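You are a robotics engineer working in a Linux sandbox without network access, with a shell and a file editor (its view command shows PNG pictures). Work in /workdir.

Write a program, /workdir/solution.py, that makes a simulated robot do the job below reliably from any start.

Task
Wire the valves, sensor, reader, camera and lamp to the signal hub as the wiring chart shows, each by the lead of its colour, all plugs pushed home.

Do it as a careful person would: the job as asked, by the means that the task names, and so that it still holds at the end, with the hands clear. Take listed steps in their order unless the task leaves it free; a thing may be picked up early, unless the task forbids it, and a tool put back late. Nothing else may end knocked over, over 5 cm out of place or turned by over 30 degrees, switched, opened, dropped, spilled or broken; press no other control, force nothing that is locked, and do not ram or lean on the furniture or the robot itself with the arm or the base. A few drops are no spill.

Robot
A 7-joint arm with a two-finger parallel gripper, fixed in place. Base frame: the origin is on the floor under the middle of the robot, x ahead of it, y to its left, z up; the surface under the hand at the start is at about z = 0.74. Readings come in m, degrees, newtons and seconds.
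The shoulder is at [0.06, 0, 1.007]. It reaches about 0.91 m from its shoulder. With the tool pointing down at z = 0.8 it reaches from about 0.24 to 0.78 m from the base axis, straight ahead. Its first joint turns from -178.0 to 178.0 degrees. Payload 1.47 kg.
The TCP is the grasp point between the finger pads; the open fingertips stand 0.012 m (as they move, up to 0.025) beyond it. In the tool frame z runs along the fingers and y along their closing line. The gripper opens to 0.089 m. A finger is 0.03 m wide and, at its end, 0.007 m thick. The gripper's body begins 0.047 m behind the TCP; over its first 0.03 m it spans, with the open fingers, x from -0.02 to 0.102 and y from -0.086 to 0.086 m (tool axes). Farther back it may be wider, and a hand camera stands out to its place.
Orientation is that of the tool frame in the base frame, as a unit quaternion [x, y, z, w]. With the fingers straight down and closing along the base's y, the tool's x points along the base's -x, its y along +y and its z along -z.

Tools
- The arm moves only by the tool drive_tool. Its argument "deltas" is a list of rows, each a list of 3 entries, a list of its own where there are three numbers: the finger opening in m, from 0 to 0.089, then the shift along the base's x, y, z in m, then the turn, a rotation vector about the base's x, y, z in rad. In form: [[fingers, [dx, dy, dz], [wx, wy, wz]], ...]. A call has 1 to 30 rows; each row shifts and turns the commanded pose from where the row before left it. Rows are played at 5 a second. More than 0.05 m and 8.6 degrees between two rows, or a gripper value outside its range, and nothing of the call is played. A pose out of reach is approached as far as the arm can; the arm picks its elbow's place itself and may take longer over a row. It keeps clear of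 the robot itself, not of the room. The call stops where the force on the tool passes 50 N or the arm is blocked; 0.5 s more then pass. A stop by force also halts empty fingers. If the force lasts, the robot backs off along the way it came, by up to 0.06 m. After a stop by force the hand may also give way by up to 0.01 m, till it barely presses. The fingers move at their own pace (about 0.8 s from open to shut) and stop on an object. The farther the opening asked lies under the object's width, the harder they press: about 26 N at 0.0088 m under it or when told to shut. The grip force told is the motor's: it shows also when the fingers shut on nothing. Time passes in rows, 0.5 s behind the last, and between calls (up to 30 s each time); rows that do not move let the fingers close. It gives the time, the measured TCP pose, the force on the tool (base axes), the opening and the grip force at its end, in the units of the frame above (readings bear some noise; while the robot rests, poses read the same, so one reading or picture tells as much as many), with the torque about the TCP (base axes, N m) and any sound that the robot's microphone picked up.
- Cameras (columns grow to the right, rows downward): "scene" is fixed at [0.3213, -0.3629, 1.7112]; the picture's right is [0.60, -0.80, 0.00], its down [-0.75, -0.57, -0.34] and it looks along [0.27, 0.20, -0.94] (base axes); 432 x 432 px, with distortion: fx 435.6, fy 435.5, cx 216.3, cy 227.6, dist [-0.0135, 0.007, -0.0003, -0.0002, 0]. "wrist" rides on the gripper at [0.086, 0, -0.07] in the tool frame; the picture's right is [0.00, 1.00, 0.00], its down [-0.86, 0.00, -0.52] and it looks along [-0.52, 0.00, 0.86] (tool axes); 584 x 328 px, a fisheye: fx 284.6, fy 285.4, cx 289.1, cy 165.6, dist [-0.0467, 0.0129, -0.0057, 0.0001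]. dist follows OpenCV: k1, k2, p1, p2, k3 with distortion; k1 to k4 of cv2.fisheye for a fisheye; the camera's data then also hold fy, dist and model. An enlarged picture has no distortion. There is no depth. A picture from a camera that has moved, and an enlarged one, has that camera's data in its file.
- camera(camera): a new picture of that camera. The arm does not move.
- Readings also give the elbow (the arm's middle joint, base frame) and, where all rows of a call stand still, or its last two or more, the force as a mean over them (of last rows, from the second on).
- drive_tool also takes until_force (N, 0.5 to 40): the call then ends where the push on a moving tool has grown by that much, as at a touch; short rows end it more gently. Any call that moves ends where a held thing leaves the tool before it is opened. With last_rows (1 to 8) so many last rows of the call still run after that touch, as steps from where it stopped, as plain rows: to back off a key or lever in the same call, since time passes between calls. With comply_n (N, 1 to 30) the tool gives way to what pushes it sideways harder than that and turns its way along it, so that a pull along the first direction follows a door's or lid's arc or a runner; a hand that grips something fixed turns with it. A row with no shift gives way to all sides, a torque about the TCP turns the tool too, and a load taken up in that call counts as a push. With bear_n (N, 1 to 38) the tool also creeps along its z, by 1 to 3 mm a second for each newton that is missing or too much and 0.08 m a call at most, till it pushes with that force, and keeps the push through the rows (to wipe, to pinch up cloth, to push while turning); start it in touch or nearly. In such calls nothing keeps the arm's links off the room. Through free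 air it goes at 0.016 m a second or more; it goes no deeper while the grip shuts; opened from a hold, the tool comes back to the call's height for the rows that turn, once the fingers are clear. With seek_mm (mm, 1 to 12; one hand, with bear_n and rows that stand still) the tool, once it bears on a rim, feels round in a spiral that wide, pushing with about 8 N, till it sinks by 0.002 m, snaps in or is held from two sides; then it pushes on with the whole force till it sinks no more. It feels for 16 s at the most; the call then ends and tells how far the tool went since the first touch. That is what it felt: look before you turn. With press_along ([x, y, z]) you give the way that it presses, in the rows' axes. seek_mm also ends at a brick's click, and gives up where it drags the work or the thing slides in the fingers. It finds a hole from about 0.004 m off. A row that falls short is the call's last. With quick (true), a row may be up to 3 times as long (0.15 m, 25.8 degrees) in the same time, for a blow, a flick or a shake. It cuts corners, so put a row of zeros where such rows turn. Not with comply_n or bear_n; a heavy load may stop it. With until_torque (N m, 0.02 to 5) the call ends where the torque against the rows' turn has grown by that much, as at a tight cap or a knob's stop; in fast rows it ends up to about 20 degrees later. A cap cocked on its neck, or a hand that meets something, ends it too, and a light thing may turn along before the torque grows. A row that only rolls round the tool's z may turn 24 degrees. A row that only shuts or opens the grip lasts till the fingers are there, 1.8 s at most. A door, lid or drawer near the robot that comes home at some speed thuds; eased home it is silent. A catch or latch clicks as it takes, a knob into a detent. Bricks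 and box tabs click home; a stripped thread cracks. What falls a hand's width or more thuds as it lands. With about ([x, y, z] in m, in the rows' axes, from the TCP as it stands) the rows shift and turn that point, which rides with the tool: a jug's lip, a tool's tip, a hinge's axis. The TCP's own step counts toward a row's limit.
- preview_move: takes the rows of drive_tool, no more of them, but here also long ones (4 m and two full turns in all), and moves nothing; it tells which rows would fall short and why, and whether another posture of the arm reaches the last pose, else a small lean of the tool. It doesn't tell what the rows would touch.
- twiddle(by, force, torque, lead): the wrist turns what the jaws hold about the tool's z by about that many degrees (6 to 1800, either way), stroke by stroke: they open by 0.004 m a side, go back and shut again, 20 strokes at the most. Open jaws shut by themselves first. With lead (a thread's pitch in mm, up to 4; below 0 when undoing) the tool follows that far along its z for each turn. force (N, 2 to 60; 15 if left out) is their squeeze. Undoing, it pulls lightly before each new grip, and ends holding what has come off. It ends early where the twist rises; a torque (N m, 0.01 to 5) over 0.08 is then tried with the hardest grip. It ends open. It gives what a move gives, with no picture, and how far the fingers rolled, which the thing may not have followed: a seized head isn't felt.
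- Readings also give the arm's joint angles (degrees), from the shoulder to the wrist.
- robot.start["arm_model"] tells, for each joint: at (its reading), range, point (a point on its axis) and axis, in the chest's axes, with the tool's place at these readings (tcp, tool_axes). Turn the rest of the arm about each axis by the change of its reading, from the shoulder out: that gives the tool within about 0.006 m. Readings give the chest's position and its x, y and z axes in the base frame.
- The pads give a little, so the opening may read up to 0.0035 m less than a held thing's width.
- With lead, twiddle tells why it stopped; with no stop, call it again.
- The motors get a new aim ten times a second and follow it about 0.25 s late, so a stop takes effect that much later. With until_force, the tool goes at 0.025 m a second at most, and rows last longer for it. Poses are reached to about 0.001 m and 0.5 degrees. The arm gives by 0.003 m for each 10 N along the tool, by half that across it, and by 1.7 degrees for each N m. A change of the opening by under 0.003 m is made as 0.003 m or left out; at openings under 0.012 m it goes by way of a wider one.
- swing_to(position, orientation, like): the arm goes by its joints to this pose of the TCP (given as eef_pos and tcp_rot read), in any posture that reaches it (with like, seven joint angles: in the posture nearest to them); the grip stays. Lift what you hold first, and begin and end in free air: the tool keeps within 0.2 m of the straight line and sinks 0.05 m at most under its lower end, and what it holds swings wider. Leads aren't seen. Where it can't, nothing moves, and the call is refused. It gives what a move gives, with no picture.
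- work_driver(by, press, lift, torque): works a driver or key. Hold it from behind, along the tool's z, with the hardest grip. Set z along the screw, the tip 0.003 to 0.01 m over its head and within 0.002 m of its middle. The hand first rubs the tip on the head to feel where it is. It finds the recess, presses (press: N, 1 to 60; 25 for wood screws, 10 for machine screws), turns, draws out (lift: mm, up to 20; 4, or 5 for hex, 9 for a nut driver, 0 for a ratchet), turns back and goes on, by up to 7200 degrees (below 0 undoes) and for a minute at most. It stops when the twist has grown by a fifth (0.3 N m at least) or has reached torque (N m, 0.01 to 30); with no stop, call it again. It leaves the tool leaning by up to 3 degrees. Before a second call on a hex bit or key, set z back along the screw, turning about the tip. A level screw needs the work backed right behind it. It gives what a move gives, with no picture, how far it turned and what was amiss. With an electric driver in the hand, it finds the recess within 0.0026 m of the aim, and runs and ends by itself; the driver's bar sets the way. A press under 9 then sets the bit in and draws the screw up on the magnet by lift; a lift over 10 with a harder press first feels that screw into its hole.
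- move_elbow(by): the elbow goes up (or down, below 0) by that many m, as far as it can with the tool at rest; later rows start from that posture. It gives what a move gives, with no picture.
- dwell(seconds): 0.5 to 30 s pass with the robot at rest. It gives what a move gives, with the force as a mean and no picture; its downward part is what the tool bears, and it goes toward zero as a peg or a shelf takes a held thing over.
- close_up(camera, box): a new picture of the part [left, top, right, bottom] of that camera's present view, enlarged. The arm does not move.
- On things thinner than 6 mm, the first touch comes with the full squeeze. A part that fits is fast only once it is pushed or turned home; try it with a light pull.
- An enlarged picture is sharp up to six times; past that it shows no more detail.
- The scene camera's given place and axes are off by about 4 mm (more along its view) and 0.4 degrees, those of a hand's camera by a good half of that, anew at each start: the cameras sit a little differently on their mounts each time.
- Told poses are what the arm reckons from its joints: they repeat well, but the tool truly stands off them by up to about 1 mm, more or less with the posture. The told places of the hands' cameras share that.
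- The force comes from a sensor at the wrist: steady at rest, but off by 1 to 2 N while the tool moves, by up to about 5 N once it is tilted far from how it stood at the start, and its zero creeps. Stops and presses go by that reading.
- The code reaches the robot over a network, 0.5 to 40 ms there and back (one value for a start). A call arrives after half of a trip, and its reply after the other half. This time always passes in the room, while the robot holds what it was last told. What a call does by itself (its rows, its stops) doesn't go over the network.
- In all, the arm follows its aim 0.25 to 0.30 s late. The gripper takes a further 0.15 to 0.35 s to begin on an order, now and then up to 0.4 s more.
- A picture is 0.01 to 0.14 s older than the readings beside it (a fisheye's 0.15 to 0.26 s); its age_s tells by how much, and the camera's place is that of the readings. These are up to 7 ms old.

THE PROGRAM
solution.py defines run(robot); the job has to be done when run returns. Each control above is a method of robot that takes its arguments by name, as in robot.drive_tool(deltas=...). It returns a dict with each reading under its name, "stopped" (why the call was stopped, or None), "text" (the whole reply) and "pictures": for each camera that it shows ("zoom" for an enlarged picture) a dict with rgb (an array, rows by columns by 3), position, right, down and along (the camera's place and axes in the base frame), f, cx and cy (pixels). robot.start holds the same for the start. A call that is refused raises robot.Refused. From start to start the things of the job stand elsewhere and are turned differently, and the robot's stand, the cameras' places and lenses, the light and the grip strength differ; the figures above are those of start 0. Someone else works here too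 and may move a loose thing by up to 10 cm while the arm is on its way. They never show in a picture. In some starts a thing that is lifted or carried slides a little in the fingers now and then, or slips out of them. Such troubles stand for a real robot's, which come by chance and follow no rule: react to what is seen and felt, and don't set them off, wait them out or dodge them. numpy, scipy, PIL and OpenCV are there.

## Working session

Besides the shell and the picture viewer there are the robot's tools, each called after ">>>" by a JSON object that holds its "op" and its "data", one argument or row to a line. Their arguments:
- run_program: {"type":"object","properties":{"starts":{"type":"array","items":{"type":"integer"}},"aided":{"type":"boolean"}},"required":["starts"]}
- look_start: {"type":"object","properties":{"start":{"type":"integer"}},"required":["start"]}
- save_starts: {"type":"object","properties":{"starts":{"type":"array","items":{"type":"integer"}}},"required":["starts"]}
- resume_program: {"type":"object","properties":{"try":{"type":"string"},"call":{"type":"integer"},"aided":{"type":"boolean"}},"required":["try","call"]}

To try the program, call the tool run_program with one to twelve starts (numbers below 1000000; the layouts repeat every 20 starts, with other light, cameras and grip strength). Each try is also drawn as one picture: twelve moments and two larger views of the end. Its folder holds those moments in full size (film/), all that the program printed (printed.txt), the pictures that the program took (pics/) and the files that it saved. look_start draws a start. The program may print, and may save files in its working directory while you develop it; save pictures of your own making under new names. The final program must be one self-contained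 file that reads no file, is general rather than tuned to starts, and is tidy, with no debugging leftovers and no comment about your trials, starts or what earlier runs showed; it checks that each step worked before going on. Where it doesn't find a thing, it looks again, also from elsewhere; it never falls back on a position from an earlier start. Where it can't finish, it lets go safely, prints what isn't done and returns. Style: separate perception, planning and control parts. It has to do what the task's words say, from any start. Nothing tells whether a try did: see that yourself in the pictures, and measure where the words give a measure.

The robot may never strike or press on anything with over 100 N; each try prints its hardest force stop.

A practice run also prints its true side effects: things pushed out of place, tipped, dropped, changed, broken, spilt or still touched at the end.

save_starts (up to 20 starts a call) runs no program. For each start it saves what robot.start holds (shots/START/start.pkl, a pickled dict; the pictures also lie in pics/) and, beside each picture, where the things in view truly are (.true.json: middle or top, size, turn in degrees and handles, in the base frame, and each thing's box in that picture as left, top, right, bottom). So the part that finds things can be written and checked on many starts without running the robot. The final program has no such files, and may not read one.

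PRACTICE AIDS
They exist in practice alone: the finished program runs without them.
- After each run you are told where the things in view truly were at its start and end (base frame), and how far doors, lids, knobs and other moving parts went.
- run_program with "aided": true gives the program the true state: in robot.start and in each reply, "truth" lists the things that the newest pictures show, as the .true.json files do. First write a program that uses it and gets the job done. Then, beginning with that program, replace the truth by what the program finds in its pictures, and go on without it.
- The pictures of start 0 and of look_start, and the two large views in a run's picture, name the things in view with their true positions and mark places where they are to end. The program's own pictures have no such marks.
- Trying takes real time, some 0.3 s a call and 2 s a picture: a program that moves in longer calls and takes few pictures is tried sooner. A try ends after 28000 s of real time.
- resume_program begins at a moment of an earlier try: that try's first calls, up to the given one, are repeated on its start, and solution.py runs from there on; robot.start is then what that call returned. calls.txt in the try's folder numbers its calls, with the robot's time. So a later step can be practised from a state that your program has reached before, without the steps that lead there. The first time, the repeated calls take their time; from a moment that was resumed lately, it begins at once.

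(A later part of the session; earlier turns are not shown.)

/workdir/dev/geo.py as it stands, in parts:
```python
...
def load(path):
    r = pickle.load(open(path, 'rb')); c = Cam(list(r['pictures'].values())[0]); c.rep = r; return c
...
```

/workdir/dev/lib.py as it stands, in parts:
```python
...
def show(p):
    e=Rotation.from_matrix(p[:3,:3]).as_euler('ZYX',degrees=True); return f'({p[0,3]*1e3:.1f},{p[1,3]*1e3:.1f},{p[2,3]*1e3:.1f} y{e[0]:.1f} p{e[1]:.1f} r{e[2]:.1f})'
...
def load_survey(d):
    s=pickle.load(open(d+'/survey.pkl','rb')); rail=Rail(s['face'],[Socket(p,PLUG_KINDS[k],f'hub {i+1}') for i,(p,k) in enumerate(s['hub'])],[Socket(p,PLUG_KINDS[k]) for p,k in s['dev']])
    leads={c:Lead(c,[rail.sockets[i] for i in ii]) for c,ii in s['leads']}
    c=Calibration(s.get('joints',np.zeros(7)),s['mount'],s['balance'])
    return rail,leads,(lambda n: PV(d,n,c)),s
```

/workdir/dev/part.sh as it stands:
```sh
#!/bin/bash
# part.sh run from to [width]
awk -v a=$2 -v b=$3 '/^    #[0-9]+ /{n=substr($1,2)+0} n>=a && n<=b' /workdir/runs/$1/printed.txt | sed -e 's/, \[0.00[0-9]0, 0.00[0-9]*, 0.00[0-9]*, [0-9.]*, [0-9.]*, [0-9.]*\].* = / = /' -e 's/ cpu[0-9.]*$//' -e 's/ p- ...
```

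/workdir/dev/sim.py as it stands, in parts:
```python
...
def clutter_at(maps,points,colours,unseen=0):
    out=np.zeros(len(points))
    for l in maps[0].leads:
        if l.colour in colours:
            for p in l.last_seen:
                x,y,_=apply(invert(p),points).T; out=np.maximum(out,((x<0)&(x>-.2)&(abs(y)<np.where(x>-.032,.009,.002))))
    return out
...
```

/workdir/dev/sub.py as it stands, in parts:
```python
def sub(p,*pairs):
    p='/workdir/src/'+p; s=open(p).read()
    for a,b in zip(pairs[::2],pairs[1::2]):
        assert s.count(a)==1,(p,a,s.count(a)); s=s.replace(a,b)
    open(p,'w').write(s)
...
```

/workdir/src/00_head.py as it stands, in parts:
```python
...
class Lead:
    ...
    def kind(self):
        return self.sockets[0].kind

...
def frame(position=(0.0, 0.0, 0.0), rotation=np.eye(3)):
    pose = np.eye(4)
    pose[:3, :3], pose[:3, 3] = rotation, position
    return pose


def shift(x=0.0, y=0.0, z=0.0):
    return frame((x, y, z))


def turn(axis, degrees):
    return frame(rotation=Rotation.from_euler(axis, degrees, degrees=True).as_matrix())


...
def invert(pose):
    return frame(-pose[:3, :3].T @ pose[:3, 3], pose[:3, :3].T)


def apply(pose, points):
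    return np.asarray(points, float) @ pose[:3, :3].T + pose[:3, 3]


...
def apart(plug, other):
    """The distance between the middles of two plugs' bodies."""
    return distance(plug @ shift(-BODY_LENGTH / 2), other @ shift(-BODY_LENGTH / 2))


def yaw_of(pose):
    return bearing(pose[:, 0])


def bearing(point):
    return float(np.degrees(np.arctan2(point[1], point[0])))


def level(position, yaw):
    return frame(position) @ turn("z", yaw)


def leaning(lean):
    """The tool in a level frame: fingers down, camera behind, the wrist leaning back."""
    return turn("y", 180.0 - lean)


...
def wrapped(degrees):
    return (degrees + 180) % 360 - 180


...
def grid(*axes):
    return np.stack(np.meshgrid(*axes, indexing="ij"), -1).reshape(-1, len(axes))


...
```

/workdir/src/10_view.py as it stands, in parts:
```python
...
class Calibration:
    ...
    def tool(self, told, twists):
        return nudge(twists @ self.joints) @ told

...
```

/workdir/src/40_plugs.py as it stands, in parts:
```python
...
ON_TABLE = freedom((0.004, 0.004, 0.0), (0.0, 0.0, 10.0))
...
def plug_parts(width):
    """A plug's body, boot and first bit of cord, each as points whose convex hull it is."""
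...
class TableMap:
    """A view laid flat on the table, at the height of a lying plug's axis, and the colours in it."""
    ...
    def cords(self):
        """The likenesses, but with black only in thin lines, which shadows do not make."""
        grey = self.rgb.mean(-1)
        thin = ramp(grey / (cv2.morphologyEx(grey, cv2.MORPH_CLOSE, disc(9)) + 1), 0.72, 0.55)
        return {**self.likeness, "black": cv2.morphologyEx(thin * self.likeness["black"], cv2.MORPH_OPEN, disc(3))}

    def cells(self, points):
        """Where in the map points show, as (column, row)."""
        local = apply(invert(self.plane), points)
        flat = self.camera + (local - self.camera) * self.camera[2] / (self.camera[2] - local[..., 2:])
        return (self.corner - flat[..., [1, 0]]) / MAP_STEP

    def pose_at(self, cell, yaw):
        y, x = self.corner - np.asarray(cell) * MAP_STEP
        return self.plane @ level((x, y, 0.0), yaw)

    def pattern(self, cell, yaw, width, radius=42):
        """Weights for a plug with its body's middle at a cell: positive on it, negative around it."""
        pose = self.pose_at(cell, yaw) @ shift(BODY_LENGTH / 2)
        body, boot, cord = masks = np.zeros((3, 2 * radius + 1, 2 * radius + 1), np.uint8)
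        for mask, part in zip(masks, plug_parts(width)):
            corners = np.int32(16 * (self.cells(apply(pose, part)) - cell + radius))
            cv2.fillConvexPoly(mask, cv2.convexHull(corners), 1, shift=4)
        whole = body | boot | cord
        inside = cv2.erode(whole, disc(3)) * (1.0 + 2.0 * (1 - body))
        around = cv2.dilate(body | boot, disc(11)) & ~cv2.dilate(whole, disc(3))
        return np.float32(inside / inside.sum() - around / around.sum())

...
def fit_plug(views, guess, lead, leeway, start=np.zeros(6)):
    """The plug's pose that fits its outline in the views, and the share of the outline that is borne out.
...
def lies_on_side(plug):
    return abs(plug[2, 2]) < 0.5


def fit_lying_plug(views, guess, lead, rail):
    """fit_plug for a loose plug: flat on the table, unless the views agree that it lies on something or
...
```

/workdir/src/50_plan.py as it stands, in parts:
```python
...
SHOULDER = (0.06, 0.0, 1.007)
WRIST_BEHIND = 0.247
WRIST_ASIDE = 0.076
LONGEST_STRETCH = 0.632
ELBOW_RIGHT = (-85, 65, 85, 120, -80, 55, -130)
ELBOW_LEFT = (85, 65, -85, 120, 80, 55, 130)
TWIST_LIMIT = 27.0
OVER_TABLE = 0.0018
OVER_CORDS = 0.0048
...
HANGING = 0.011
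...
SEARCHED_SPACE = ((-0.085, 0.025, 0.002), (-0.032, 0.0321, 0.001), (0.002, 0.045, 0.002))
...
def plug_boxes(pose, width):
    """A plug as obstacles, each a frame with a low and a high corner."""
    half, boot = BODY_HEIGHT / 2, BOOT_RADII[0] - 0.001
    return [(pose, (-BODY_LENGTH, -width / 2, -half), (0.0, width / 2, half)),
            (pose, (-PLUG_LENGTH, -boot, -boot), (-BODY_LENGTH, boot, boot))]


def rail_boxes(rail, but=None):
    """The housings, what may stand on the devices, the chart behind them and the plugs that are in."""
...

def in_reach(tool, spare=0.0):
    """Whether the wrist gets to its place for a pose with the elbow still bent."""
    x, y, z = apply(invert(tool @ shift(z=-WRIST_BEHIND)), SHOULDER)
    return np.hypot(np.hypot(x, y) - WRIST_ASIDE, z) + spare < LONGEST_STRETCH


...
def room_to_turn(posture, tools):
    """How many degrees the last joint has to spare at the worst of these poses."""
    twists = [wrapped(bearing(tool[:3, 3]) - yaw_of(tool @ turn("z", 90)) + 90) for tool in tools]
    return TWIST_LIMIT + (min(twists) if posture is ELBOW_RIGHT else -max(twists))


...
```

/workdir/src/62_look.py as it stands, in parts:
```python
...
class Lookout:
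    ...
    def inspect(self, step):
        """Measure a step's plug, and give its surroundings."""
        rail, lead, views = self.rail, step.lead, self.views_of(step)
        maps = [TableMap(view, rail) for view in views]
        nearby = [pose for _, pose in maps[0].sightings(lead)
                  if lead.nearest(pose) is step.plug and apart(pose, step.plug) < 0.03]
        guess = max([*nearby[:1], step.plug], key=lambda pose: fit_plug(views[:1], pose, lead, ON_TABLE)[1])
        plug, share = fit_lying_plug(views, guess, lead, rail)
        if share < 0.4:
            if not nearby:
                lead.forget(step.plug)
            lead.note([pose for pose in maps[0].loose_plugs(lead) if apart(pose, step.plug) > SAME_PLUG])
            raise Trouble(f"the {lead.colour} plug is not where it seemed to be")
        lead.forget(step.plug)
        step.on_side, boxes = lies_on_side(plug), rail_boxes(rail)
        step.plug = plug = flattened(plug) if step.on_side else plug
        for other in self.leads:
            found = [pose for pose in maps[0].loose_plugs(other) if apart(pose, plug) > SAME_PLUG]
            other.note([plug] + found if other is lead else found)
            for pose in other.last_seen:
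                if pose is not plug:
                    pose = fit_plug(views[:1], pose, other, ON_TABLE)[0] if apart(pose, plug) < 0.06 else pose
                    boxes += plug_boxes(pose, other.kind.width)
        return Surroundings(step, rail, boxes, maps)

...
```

```bash
cd /workdir/dev && cat > t50.py <<'E'
from lib import *
UP,FORE,OFFS=0.2977,0.351,12.7
def room(tool,right):
    x,y,z=apply(invert(tool@shift(z=-WRIST_BEHIND)),SHOULDER)
    rho=np.hypot(x,y); D=0.5
    for _ in range(8):
        s=np.sqrt(rho**2+.076**2-2*.076*rho*np.cos(D)+z*z)
        g=np.arccos(min((s*s+FORE**2-UP**2)/(2*s*FORE),1))+np.radians(OFFS)
        D=0.5*D+0.5*np.arcsin(min(s*np.sin(g)/rho,1))
    tw=-bearing((x,y))
    return np.degrees(D)-5+(tw if right else -tw), np.hypot(rho-.076,z),np.degrees(D),tw,z
rows=[]
for f in sorted(glob.glob('../runs/0*/printed.txt')):
    for l in open(f):
        m=re.search(r'#(\d+) drive_tool.*? \(([-\d.]+),([-\d.]+),([-\d.]+) y([-\d.]+) p([-\d.]+) r([-\d.]+)\).* j\[([^\]]*)\](.*)',l)
        if not m: continue
        v=[float(m[i]) for i in range(2,8)]; j=[float(a) for a in m[8].split()]
        if abs(v[5])>10: continue
        T=frame(np.array(v[:3])/1e3,Rotation.from_euler('ZYX',v[3:],degrees=True).as_matrix())@leaning(0)
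        r=room(T,j[6]<0); old=room_to_turn(ELBOW_RIGHT if j[6]<0 else ELBOW_LEFT,[T])
        rows.append((*r,old,175-abs(j[6]),'joint 7 at its end' in m[9],j[1],v[2]))
R=np.array(rows,float); np.save('t50.npy',R); print(len(R))
print('failures'); print(R[R[:,7]>0])
print('excess margin',np.percentile(R[:,6]-R[:,0],[50,99,99.9,100]))
for lo,hi in zip(range(-6,40,3),range(-3,43,3)):
    k=(R[:,0]>=lo)&(R[:,0]<hi)
    if k.any(): print(lo,hi,k.sum(),'j7 margin',np.percentile(R[k,6],[0,10,50,90,100]),'old',np.percentile(R[k,5],[0,50,100]).round(0),'j2',np.percentile(abs(R[k,8]),[0,50,100]))
import matplotlib
E
python t50.py 2>&1 | tail -40; python - <<'E'
import numpy as np
R=np.load('/workdir/dev/t50.npy')
for lo in np.arange(.34,.65,.02):
    k=(R[:,1]>=lo)&(R[:,1]<lo+.004)
    if k.any(): print(round(lo,2),k.sum(),np.percentile(R[k,2],[0,50,100]).round(1),np.percentile(R[k,4],[0,50,100]).round(2))
E
```

```text
25965
failures
[[ -0.6361   0.6041  27.2196  22.8557   0.0908   6.3347  -1.       1.      79.     917.2   ]
 [ -0.5735   0.6096  26.2301  21.8036   0.1072   7.189   -1.       1.      82.     921.3   ]
 [ -0.344    0.6115  25.8476  21.1916   0.1099   7.7842   0.       1.      81.     920.2   ]
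 [ -0.5259   0.6112  25.915   21.4409   0.1103   7.4814  -1.       1.      80.     921.    ]
 [ -0.4175   0.6087  26.3584  21.7759   0.1007   7.3047  -1.       1.      79.     918.7   ]
 [ -0.0979   0.6078  26.5578  21.6558   0.1016   7.3493   0.       1.      82.     921.1   ]
 [ -0.0553   0.6043  27.2194 -22.2747   0.0967   6.8282   0.       1.      77.     919.3   ]
 [ -0.1107   0.6094  26.2515  21.3622   0.1054   7.611    0.       1.      81.     921.3   ]
 [ -0.4872   0.6067  26.7403  22.2275   0.096    6.895   -1.       1.      81.     921.7   ]
 [ -0.5004   0.6084  26.4414  21.9418   0.1015   7.1019  -1.       1.      82.     921.6   ]
 [ -0.2816   0.6078  26.5471  21.8287   0.1018   7.2159   0.       1.      80.     921.4   ]
 [ -0.9364   0.5775  32.6398  28.5762  -0.1645  -0.3331  -1.       1.      88.     809.2   ]
 [ -0.3102   0.5907  29.7546  25.0648  -0.1059   1.5964   0.       1.      87.     824.8   ]
 [ -0.607    0.5948  29.4298  25.0368  -0.1456   1.9198  -1.       1.      90.     780.8   ]
 [ -0.7094   0.6122  25.7021  21.4115   0.1127   7.4954  -1.       1.      81.     919.3   ]]
excess margin [ -1.3808   0.5471   0.7485 297.1787]
-3 0 59 j7 margin [-1. -1.  0.  0.  0.] old [-0.  7. 14.] j2 [77. 81. 90.]
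0 3 98 j7 margin [-1.  0.  1.  3.  3.] old [-1.  3. 14.] j2 [66. 80. 92.]
3 6 71 j7 margin [-1.  0.  3.  5.  5.] old [ 2. 11. 27.] j2 [60. 72. 94.]
6 9 152 j7 margin [0. 6. 8. 9. 9.] old [ 2.  7. 27.] j2 [52.  87.5 97. ]
9 12 302 j7 margin [-1.  7.  9. 11. 12.] old [ 0.  7. 27.] j2 [50. 76. 97.]
12 15 259 j7 margin [ 3.  8. 12. 15. 15.] old [ 1. 10. 29.] j2 [51. 74. 98.]
15 18 467 j7 margin [ 2. 12. 16. 17. 18.] old [ 2. 10. 29.] j2 [47. 76. 94.]
18 21 406 j7 margin [ 0. 13. 18. 20. 21.] old [ 4. 13. 30.] j2 [48. 72. 94.]
21 24 727 j7 margin [ 1. 15. 21. 23. 24.] old [ 7. 16. 32.] j2 [37. 72. 89.]
24 27 813 j7 margin [ 3. 17. 24. 26. 27.] old [ 7. 21. 35.] j2 [37. 70. 97.]
27 30 1210 j7 margin [ 6. 21. 26. 29. 30.] old [11. 24. 39.] j2 [35. 66. 92.]
30 33 1674 j7 margin [ 8. 22. 29. 31. 33.] old [13. 27. 51.] j2 [24. 64. 94.]
33 36 1532 j7 margin [10. 23. 31. 35. 36.] old [14. 27. 46.] j2 [26. 66. 94.]
36 39 1885 j7 margin [ 7. 26. 35. 38. 39.] old [17. 27. 44.] j2 [23. 67. 90.]
39 42 1842 j7 margin [12. 30. 38. 41. 42.] old [17. 27. 46.] j2 [24. 68. 93.]
Traceback (most recent call last):
  File "/workdir/dev/t50.py", line 28, in <module>
    import matplotlib
ModuleNotFoundError: No module named 'matplotlib'
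0.34 4 [51.6 51.6 51.9] [-0.02 -0.02  0.04]
0.36 25 [50.6 51.3 55.7] [-0.14 -0.06  0.03]
0.38 61 [49.3 52.2 89.7] [-0.27 -0.11  0.05]
0.4 184 [48.2 49.2 89.7] [-0.29 -0.07  0.02]
0.42 240 [46.8 48.2 58.7] [-0.23 -0.09  0.04]
0.44 337 [45.3 46.1 52.8] [-0.21 -0.08  0.07]
0.46 624 [43.7 44.8 48.7] [-0.19 -0.09  0.17]
0.48 751 [42.  43.1 47.2] [-0.21 -0.09  0.17]
0.5 726 [40.1 41.  44. ] [-0.2  -0.08  0.17]
0.52 460 [38.  38.9 41.6] [-0.2  -0.05  0.17]
0.54 408 [35.8 37.3 38.5] [-0.19  0.01  0.17]
0.56 279 [33.3 34.6 35.7] [-0.16  0.02  0.19]
0.58 314 [30.5 31.4 32.3] [-0.17  0.14  0.17]
0.6 260 [27.  27.9 28.7] [-0.19  0.08  0.17]
0.62 70 [22.7 23.5 24.3] [-0.16  0.09  0.17]
0.64 9 [15.8 16.5 17.3] [-0.12  0.16  0.17]
```

```bash
cd /workdir/dev && python over.py 020 | grep -E "=====|hang" | cut -c1-130; ./part.sh 020_start107 409 419 200; cat pics.py
```

```text
===== 020_start107
#131 586s purD* [666,-333,746 y0] hang-purple0.4 t0.10 TOW(664,-401 y-8)
#288 1143s bluH1 [640,192,746 y59] hang-red1.0 g0.22 t0.13 IN <snap> 0.0/9
#409 1580s purH6 [654,-362,746 y-21] hang-purple1.0 g1.31 t0.26 IN <snap> 0.2/10
#435 1676s purD [660,-404,746 y-19] hang-purple0.3 g0.78 t0.10 IN <snap> 0.1/9
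===== 020_start113
#129 594s bluH1 [677,211,746 y4] hang-yellow0.1 g0.34 t0.10 IN <snap> 0.3/9
#273 1139s purH6 ~ [626,-130,746 y19] hang-purple0.1 g0.47 t0.10 IN <snap> 0.2/10
===== 020_start119
#199 743s purD [647,-165 y6] hang-purple0.3 g0.96 t0.10 IN ~ <snap> 0.0/10
#228 832s purH6 [642,-109 y22] hang-purple0.2 g0.54 t0.10 IN <snap> 0.0/10
===== 020_start120
#63 323s redD* ~ [612,41 y-16] hang-red1.0 t0.25 TOW(649,160 y-0) back
===== 020_start121
===== 020_start123
#125 576s purH6 [681,-168,746 y-9] hang-purple0.5 hang-black0.4 g0.99 t0.31 IN <snap> 0.1/10
===== 020_start124
===== 020_start126
#132 562s purH6 [663,-188 y1] hang-purple0.3 g0.69 t0.10 IN <snap> -0.2/10
#158 639s purD [665,-242 y-6] hang-purple0.2 g0.67 t0.10 IN ~ <snap> 0.1/10
===== 020_start129
#169 754s purD ~ [608,-292 y-12] hang-purple0.3 g0.86 t0.10 IN <snap> 0.2/10
===== 020_start130
#130 518s purD ~ [662,-264,746 y-11] hang-purple0.4 g1.01 t0.10 TOW(650,-264 y-11)
#148 577s purD [650,-263,746 y-11] hang-purple0.2 g0.64 t0.16 IN <snap> 0.2/10
#174 665s purH6 [674,-209,746 y10] hang-purple0.2 g0.50 t0.10 IN <snap> 0.0/10
===== 020_start134
#158 632s purD [679,-230 y-3] hang-purple0.4 hang-black0.4 g1.08 t0.25 IN back <snap> 0.1/10
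#186 726s purH6 [679,-177 y5] hang-purple0.3 g0.72 t0.15 IN <snap> -0.1/10
===== 020_start138
#127 543s purD [647,-339 y-1] hang-purple0.2 g0.65 t0.10 IN <snap> 0.1/10
#409 camera 0 2.3s TRUE (693,-165,780 y0 t89) (693,-315,780 y-1 t89)
  look_down = TableMap
  PLAN pur gre  | greD(608,-500,-36)@-345+0 greH5(652,-462,-36)@-307+0 purD(658,-402,-18)@-251+0 purH6(654,-363,-24)@-211+0 c0.02 
> serve [purple@(653.6,-363.2,746.6 y-24.0)->H6, TableMap] [1580s]
> inspect [purple@(653.6,-363.2,746.6 y-24.0)->H6] [1580s]
#410 6 (611.5,-244.4,884.8 y-22.1 p-12.2 r-0.1) F[-0.31  0.02  0.3 ] o30.0 
#411 close_up 0 {'box': [112, 74, 254, 216]} 2.6s TRUE 
#412 5 (635.1,-354.4,915.8 y-29.0 p-1.0 r0.3) F[ 0.13 -0.53  0.47] o30.0 
#413 close_up 0 {'box': [211, 21, 359, 169]} 2.4s TRUE 
#414 4 (631.6,-353.2,843.0 y-24.0 p-12.2 r-0.2) F[ 0.16 -0.87  0.17] o30.0 
#415 close_up 0 {'box': [180, 3, 394, 217]} 2.2s TRUE 
  find_plugs purple [[0.9850, (660.2,-401.1,746.6 y-18.0)], [0.9620, (657.2,-359.1,746.6 y-18.0)]]
  fit_lying_plug[[pic413, pic411, pic415], (653.6,-363.2,746.6 y-24.0), purple, Rail] = [(654.5,-362.0,746.6 y-21.0), 0.8662]
  inspect = purple@(654.5,-362.0,746.6 y-21.0) hang-purple1.0
  worst_cover[[red, blue, yellow, black, green, purple], purple@(654.5,-362.0,746.6 y-21.0)->H6, dict] = None
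  plan_grip[purple@(654.5,-362.0,746.6 y-21.0) hang-purple1.0] = Grip((635.1,-352.3,766.6 y-21.0 p-5.0 r0.0) o26.8 t19.0 c1.31)
  plan_tow[purple@(654.5,-362.0,746.6 y-21.0) hang-purple1.0] = Grip((600.4,-341.2,767.0 y-21.0 p-7.0 r0.0) o18.7 t6.7 c0.26)
> plug_in [purple@(654.5,-362.0,746.6 y-21.0) hang-purple1.0, Grip((635.1,-352.3,766.6 y-21.0 p-5.0 r0.0) o26.8 t19.0 c1.31)] [1597s]
> pick_up [Handling, purple@(654.5,-362.0,746.6 y-21.0) hang-purple1.0, Grip((635.1,-352.3,766.6 y-21.0 p-5.0 r0.0) o26.8 t19.0 c1.31)] [1597s]
> take [(654.5,-362.0,746.6 y-21.0), Grip((635.1,-352.3,766.6 y-21.0 p-5.0 r0.0) o26.8 t19.0 c1.31)] [1597s]
#416 3 (631.3,-351.1,821.9 y-21.1 p-4.9 r-0.2) F[ 0.  -0.4  0.6] o27.3 
#417 7 {'until_force': 4.0} (633.5,-351.6,787.7 y-20.6 p-4.9 r-0.2) F[-0.2 -0.3  0.5] o27.3 
#418 7 {'until_force': 3.0} (635.5,-351.9,767.8 y-20.6 p-4.9 r-0.2) F[ 0.2 -0.5  1.3] o27.3 
#419 3 (635.4,-352.0,767.9 y-20.6 p-4.9 r-0.2) F[-0.05 -0.35  0.69] o18.9 
  roofed[purple@(654.5,-362.0,746.6 y-21.0) hang-purple1.0, Grip((635.1,-352.3,766.6 y-21.0 p-5.0 r0.0) o26.8 t19.0 c1.31)] = False
> carry [H6] [1609s]
import sys,cv2,numpy as np
# pics.py size cols run:n,n,n run:n ...
S,C=int(sys.argv[1]),int(sys.argv[2]); ims=[]
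for a in sys.argv[3:]:
    r,ns=a.split(':')
    for n in ns.split(','):
        im=cv2.imread(f'/workdir/runs/{r}/p{int(n):04d}.png'); im=np.clip(255*(im/255.)**.75,0,255).astype(np.uint8)
        h=im.shape[0]*S//im.shape[1]; im=cv2.resize(im,(S,h),interpolation=cv2.INTER_AREA); im=np.pad(im,((0,S-h),(0,0),(0,0)))
        cv2.putText(im,f'{r[-7:]} {n}',(3,14),0,.45,(255,0,255),1); ims.append(im)
while len(ims)%C: ims.append(ims[0]*0)
cv2.imwrite('/workdir/dev/a.png',np.vstack([np.hstack(ims[i:i+C]) for i in range(0,len(ims),C)]))
```

```bash
cd /workdir/dev && python pics.py 420 3 020_start107:413,411,415 020_start119:$(awk '/^    #(20[0-9]) close_up/{sub("#","",$1); printf "%s%s",s,$1; s=","}' ../runs/020_start119/printed.txt)
```

```text
(no output)
```

View /workdir/dev/a.png

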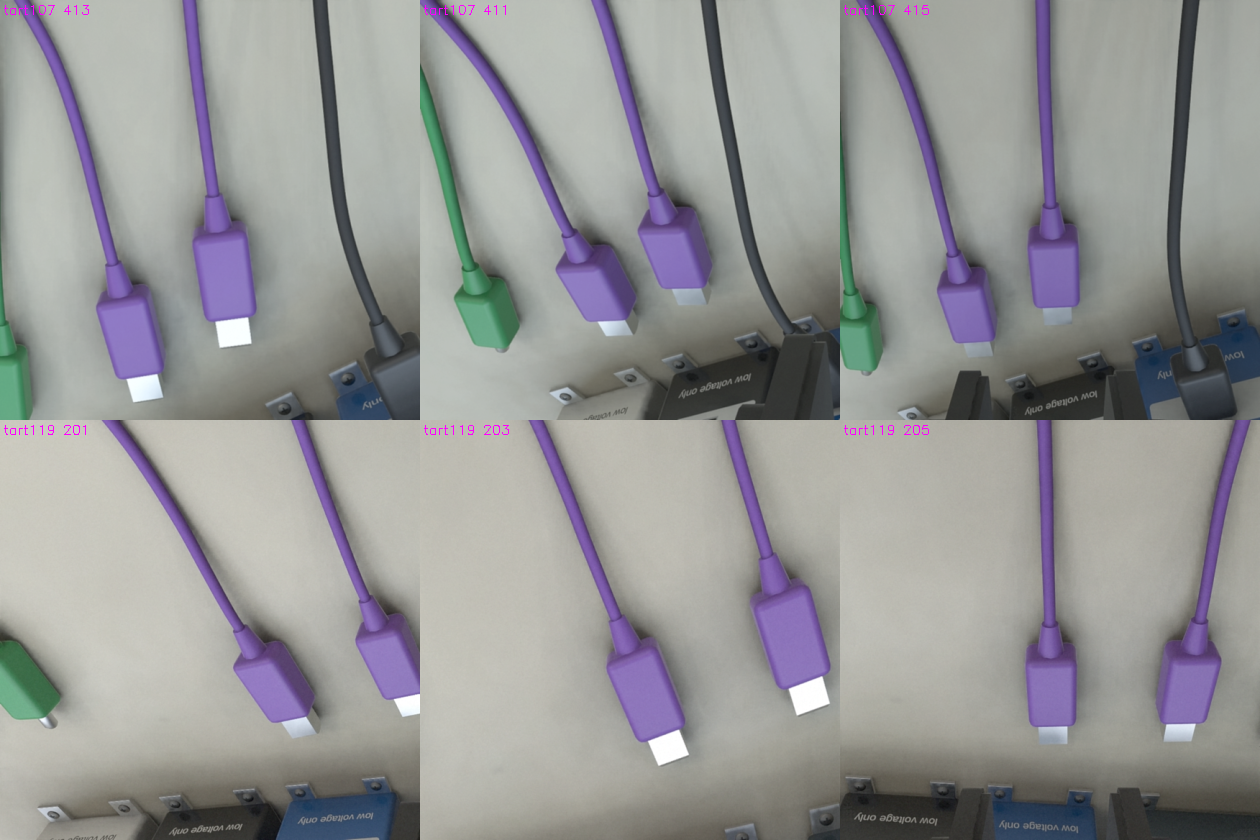

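```bash
cd /workdir/dev && cat > t51.py <<'E'
from lib import *
for run,ns,p in (('020_start107',(413,411,415),(.6545,-.362,-21)),('020_start119',(203,201,205),(.647,-.165,6))):
    rail,leads,V,s=load_survey('../runs/'+run); views=[V(n) for n in ns]; maps=[TableMap(v,rail) for v in views]
    plug,share=fit_lying_plug(views,level((*p[:2],.747),p[2]),leads['purple'],rail)
    ground=level((*plug[:2,3],rail.table),yaw_of(plug)); pts=grid(*(np.arange(*span) for span in SEARCHED_SPACE))
    x,y,z=pts.T; c=np.concatenate([clutter_at(maps,part,['purple']) for part in np.array_split(apply(ground,pts),4)])
    k=(c>.3)&(z>HANGING)&(np.abs(y)>np.where(x>-.036,.0125,.008))&(np.abs(y)<.0225)
    print(run,show(plug),k.sum(),(pts[k]*1e3).min(0),(pts[k]*1e3).max(0))
    for q in pts[k][::max(k.sum()//12,1)]: print(q*1e3,[round(float(clutter_at([m],apply(ground,q[None]),['purple'],-1)[0]),2) for m in maps])
E
python t51.py
```

```text
020_start107 (654.5,-362.0,746.6 y-21.0 p0.0 r0.0) 113 [-43. -22.  22.] [-9.  9. 44.]
[-43.   8.  42.] [0.62, 0.91, 1.0]
[-39.   8.  34.] [0.96, 1.0, 1.0]
[-37.   8.  22.] [0.52, 1.0, 1.0]
[-37.   8.  40.] [1.0, 1.0, 1.0]
[-27. -21.  42.] [0.67, 1.0, 1.0]
[-25. -21.  44.] [0.82, 1.0, 1.0]
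[-23. -21.  44.] [0.79, 1.0, 1.0]
[-21. -21.  40.] [0.48, 1.0, 0.82]
[-19. -22.  42.] [1.0, 1.0, 1.0]
[-17. -22.  38.] [0.87, 1.0, 1.0]
[-15. -22.  34.] [0.6, 1.0, 0.67]
[-13. -22.  32.] [0.49, 1.0, 0.48]
[-11. -22.  36.] [0.77, 1.0, 0.8]
020_start119 (647.5,-165.4,747.2 y6.8 p0.0 r0.0) 14 [-41.   8.  22.] [-37.   8.  36.]
[-41.   8.  36.] [0.6, 1.0, 0.72]
[-39.   8.  28.] [0.31, 1.0, 0.74]
[-39.   8.  30.] [0.88, 1.0, 0.9]
[-39.   8.  32.] [0.96, 1.0, 1.0]
[-39.   8.  34.] [1.0, 1.0, 0.75]
[-39.   8.  36.] [1.0, 1.0, 0.41]
[-37.   8.  22.] [0.59, 1.0, 0.99]
[-37.   8.  24.] [0.95, 1.0, 1.0]
[-37.   8.  26.] [0.99, 1.0, 0.84]
[-37.   8.  28.] [1.0, 1.0, 0.98]
[-37.   8.  30.] [1.0, 1.0, 1.0]
[-37.   8.  32.] [1.0, 1.0, 0.81]
[-37.   8.  34.] [1.0, 1.0, 0.47]
[-37.   8.  36.] [1.0, 0.82, 0.6]
```

```bash
cd /workdir && cp -r src src_v7 && cd dev && cat sub.py && python - <<'E'
from sub import *
sub('40_plugs.py','''    def pose_at(self, cell, yaw):''','''    def explain(self, lead, plug):
        """Blank out a measured plug, so that its colour does not pass for a cord's."""
        for part in plug_parts(lead.kind.width)[:2]:
            cv2.fillConvexPoly(self.cords[lead.colour], self.hull(plug, part), np.nan, shift=4)

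    def hull(self, pose, points, corner=(0, 0)):
        """The outline of a convex part in sixteenths of a cell, counted from a corner."""
        return cv2.convexHull(np.int32(16 * (self.cells(apply(pose, points)) - corner)))

    def pose_at(self, cell, yaw):''',
'''            corners = np.int32(16 * (self.cells(apply(pose, part)) - cell + radius))
            cv2.fillConvexPoly(mask, cv2.convexHull(corners), 1, shift=4)
''','''            cv2.fillConvexPoly(mask, self.hull(pose, part, cell - radius), 1, shift=4)
''')
sub('62_look.py','''        step.on_side, boxes = lies_on_side(plug), rail_boxes(rail)
''','''        step.on_side, boxes, measured = lies_on_side(plug), rail_boxes(rail), [(lead, plug)]
''','''                    pose = fit_plug(views[:1], pose, other, ON_TABLE)[0] if apart(pose, plug) < 0.06 else pose
                    boxes += plug_boxes(pose, other.kind.width)
''','''                    if apart(pose, plug) < 0.06:
                        pose = fit_plug(views[:1], pose, other, ON_TABLE)[0]
                        measured.append((other, pose))
                    boxes += plug_boxes(pose, other.kind.width)
        for table_map, (owner, pose) in itertools.product(maps, measured):
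            table_map.explain(owner, pose)
''')
sub('50_plan.py','''LONGEST_STRETCH = 0.632
''','''LONGEST_STRETCH = 0.632
STRETCHES = (0.40, 0.50, 0.56, 0.60, 0.62, 0.64)
TWIST_LIMITS = (42.0, 34.0, 27.5, 21.0, 16.5, 10.0)
''','''TWIST_LIMIT = 27.0
''','','''def in_reach(tool, spare=0.0):
    """Whether the wrist gets to its place for a pose with the elbow still bent."""
    x, y, z = apply(invert(tool @ shift(z=-WRIST_BEHIND)), SHOULDER)
    return np.hypot(np.hypot(x, y) - WRIST_ASIDE, z) + spare < LONGEST_STRETCH
''','''def stretch_and_twist(tool):
    """For a pose, how far the wrist is from the shoulder, and how far the tool is turned to the right of that line."""
    x, y, z = apply(invert(tool @ shift(z=-WRIST_BEHIND)), SHOULDER)
    return np.hypot(np.hypot(x, y) - WRIST_ASIDE, z), -bearing((x, y))


def in_reach(tool, spare=0.0):
    """Whether the wrist gets to its place for a pose with the elbow still bent."""
    return stretch_and_twist(tool)[0] + spare < LONGEST_STRETCH
''','''    """How many degrees the last joint has to spare at the worst of these poses."""
    twists = [wrapped(bearing(tool[:3, 3]) - yaw_of(tool @ turn("z", 90)) + 90) for tool in tools]
    return TWIST_LIMIT + (min(twists) if posture is ELBOW_RIGHT else -max(twists))
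''','''    """How many degrees the last joint has to spare at the worst of these poses. It lives on the elbow's
    standing out to one side, which a stretched arm does less."""
    stretches, twists = np.transpose([stretch_and_twist(tool) for tool in tools])
    return min(np.interp(stretches, STRETCHES, TWIST_LIMITS) + (twists if posture is ELBOW_RIGHT else -twists))
''')
E
grep -n "wrapped\|BEST_LEAN" ../src/*.py
```

```text
def sub(p,*pairs):
    p='/workdir/src/'+p; s=open(p).read()
    for a,b in zip(pairs[::2],pairs[1::2]):
        assert s.count(a)==1,(p,a,s.count(a)); s=s.replace(a,b)
    open(p,'w').write(s)
def between(p,a,b,new):
    p='/workdir/src/'+p; s=open(p).read(); i=s.index(a); j=s.index(b,i) if b else len(s)
    open(p,'w').write(s[:i]+new+s[j:])
../src/00_head.py:256:def wrapped(degrees):
../src/50_plan.py:17:BEST_LEAN = 17.0
../src/50_plan.py:143:    tool = tool_around(plug, plug[2, 3] - BODY_HEIGHT / 2 + OVER_TABLE, 0.021, BEST_LEAN)
../src/50_plan.py:208:            grip.cost += 1.2 * max(0.5 - share, 0.0) + 0.015 * abs(lean - BEST_LEAN)
../src/55_order.py:164:    tools = [flattened(plug) @ leaning(BEST_LEAN), socket.pose @ leaning(BEST_LEAN)]
../src/62_look.py:102:        posture = choose_posture([behind, step.socket.pose @ leaning(BEST_LEAN)], hand.posture)
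../src/62_look.py:146:                     frame((-0.01, 0.0, 0.07)) @ tool_around(socket.pose, 0.0, 0.02, BEST_LEAN)):
```

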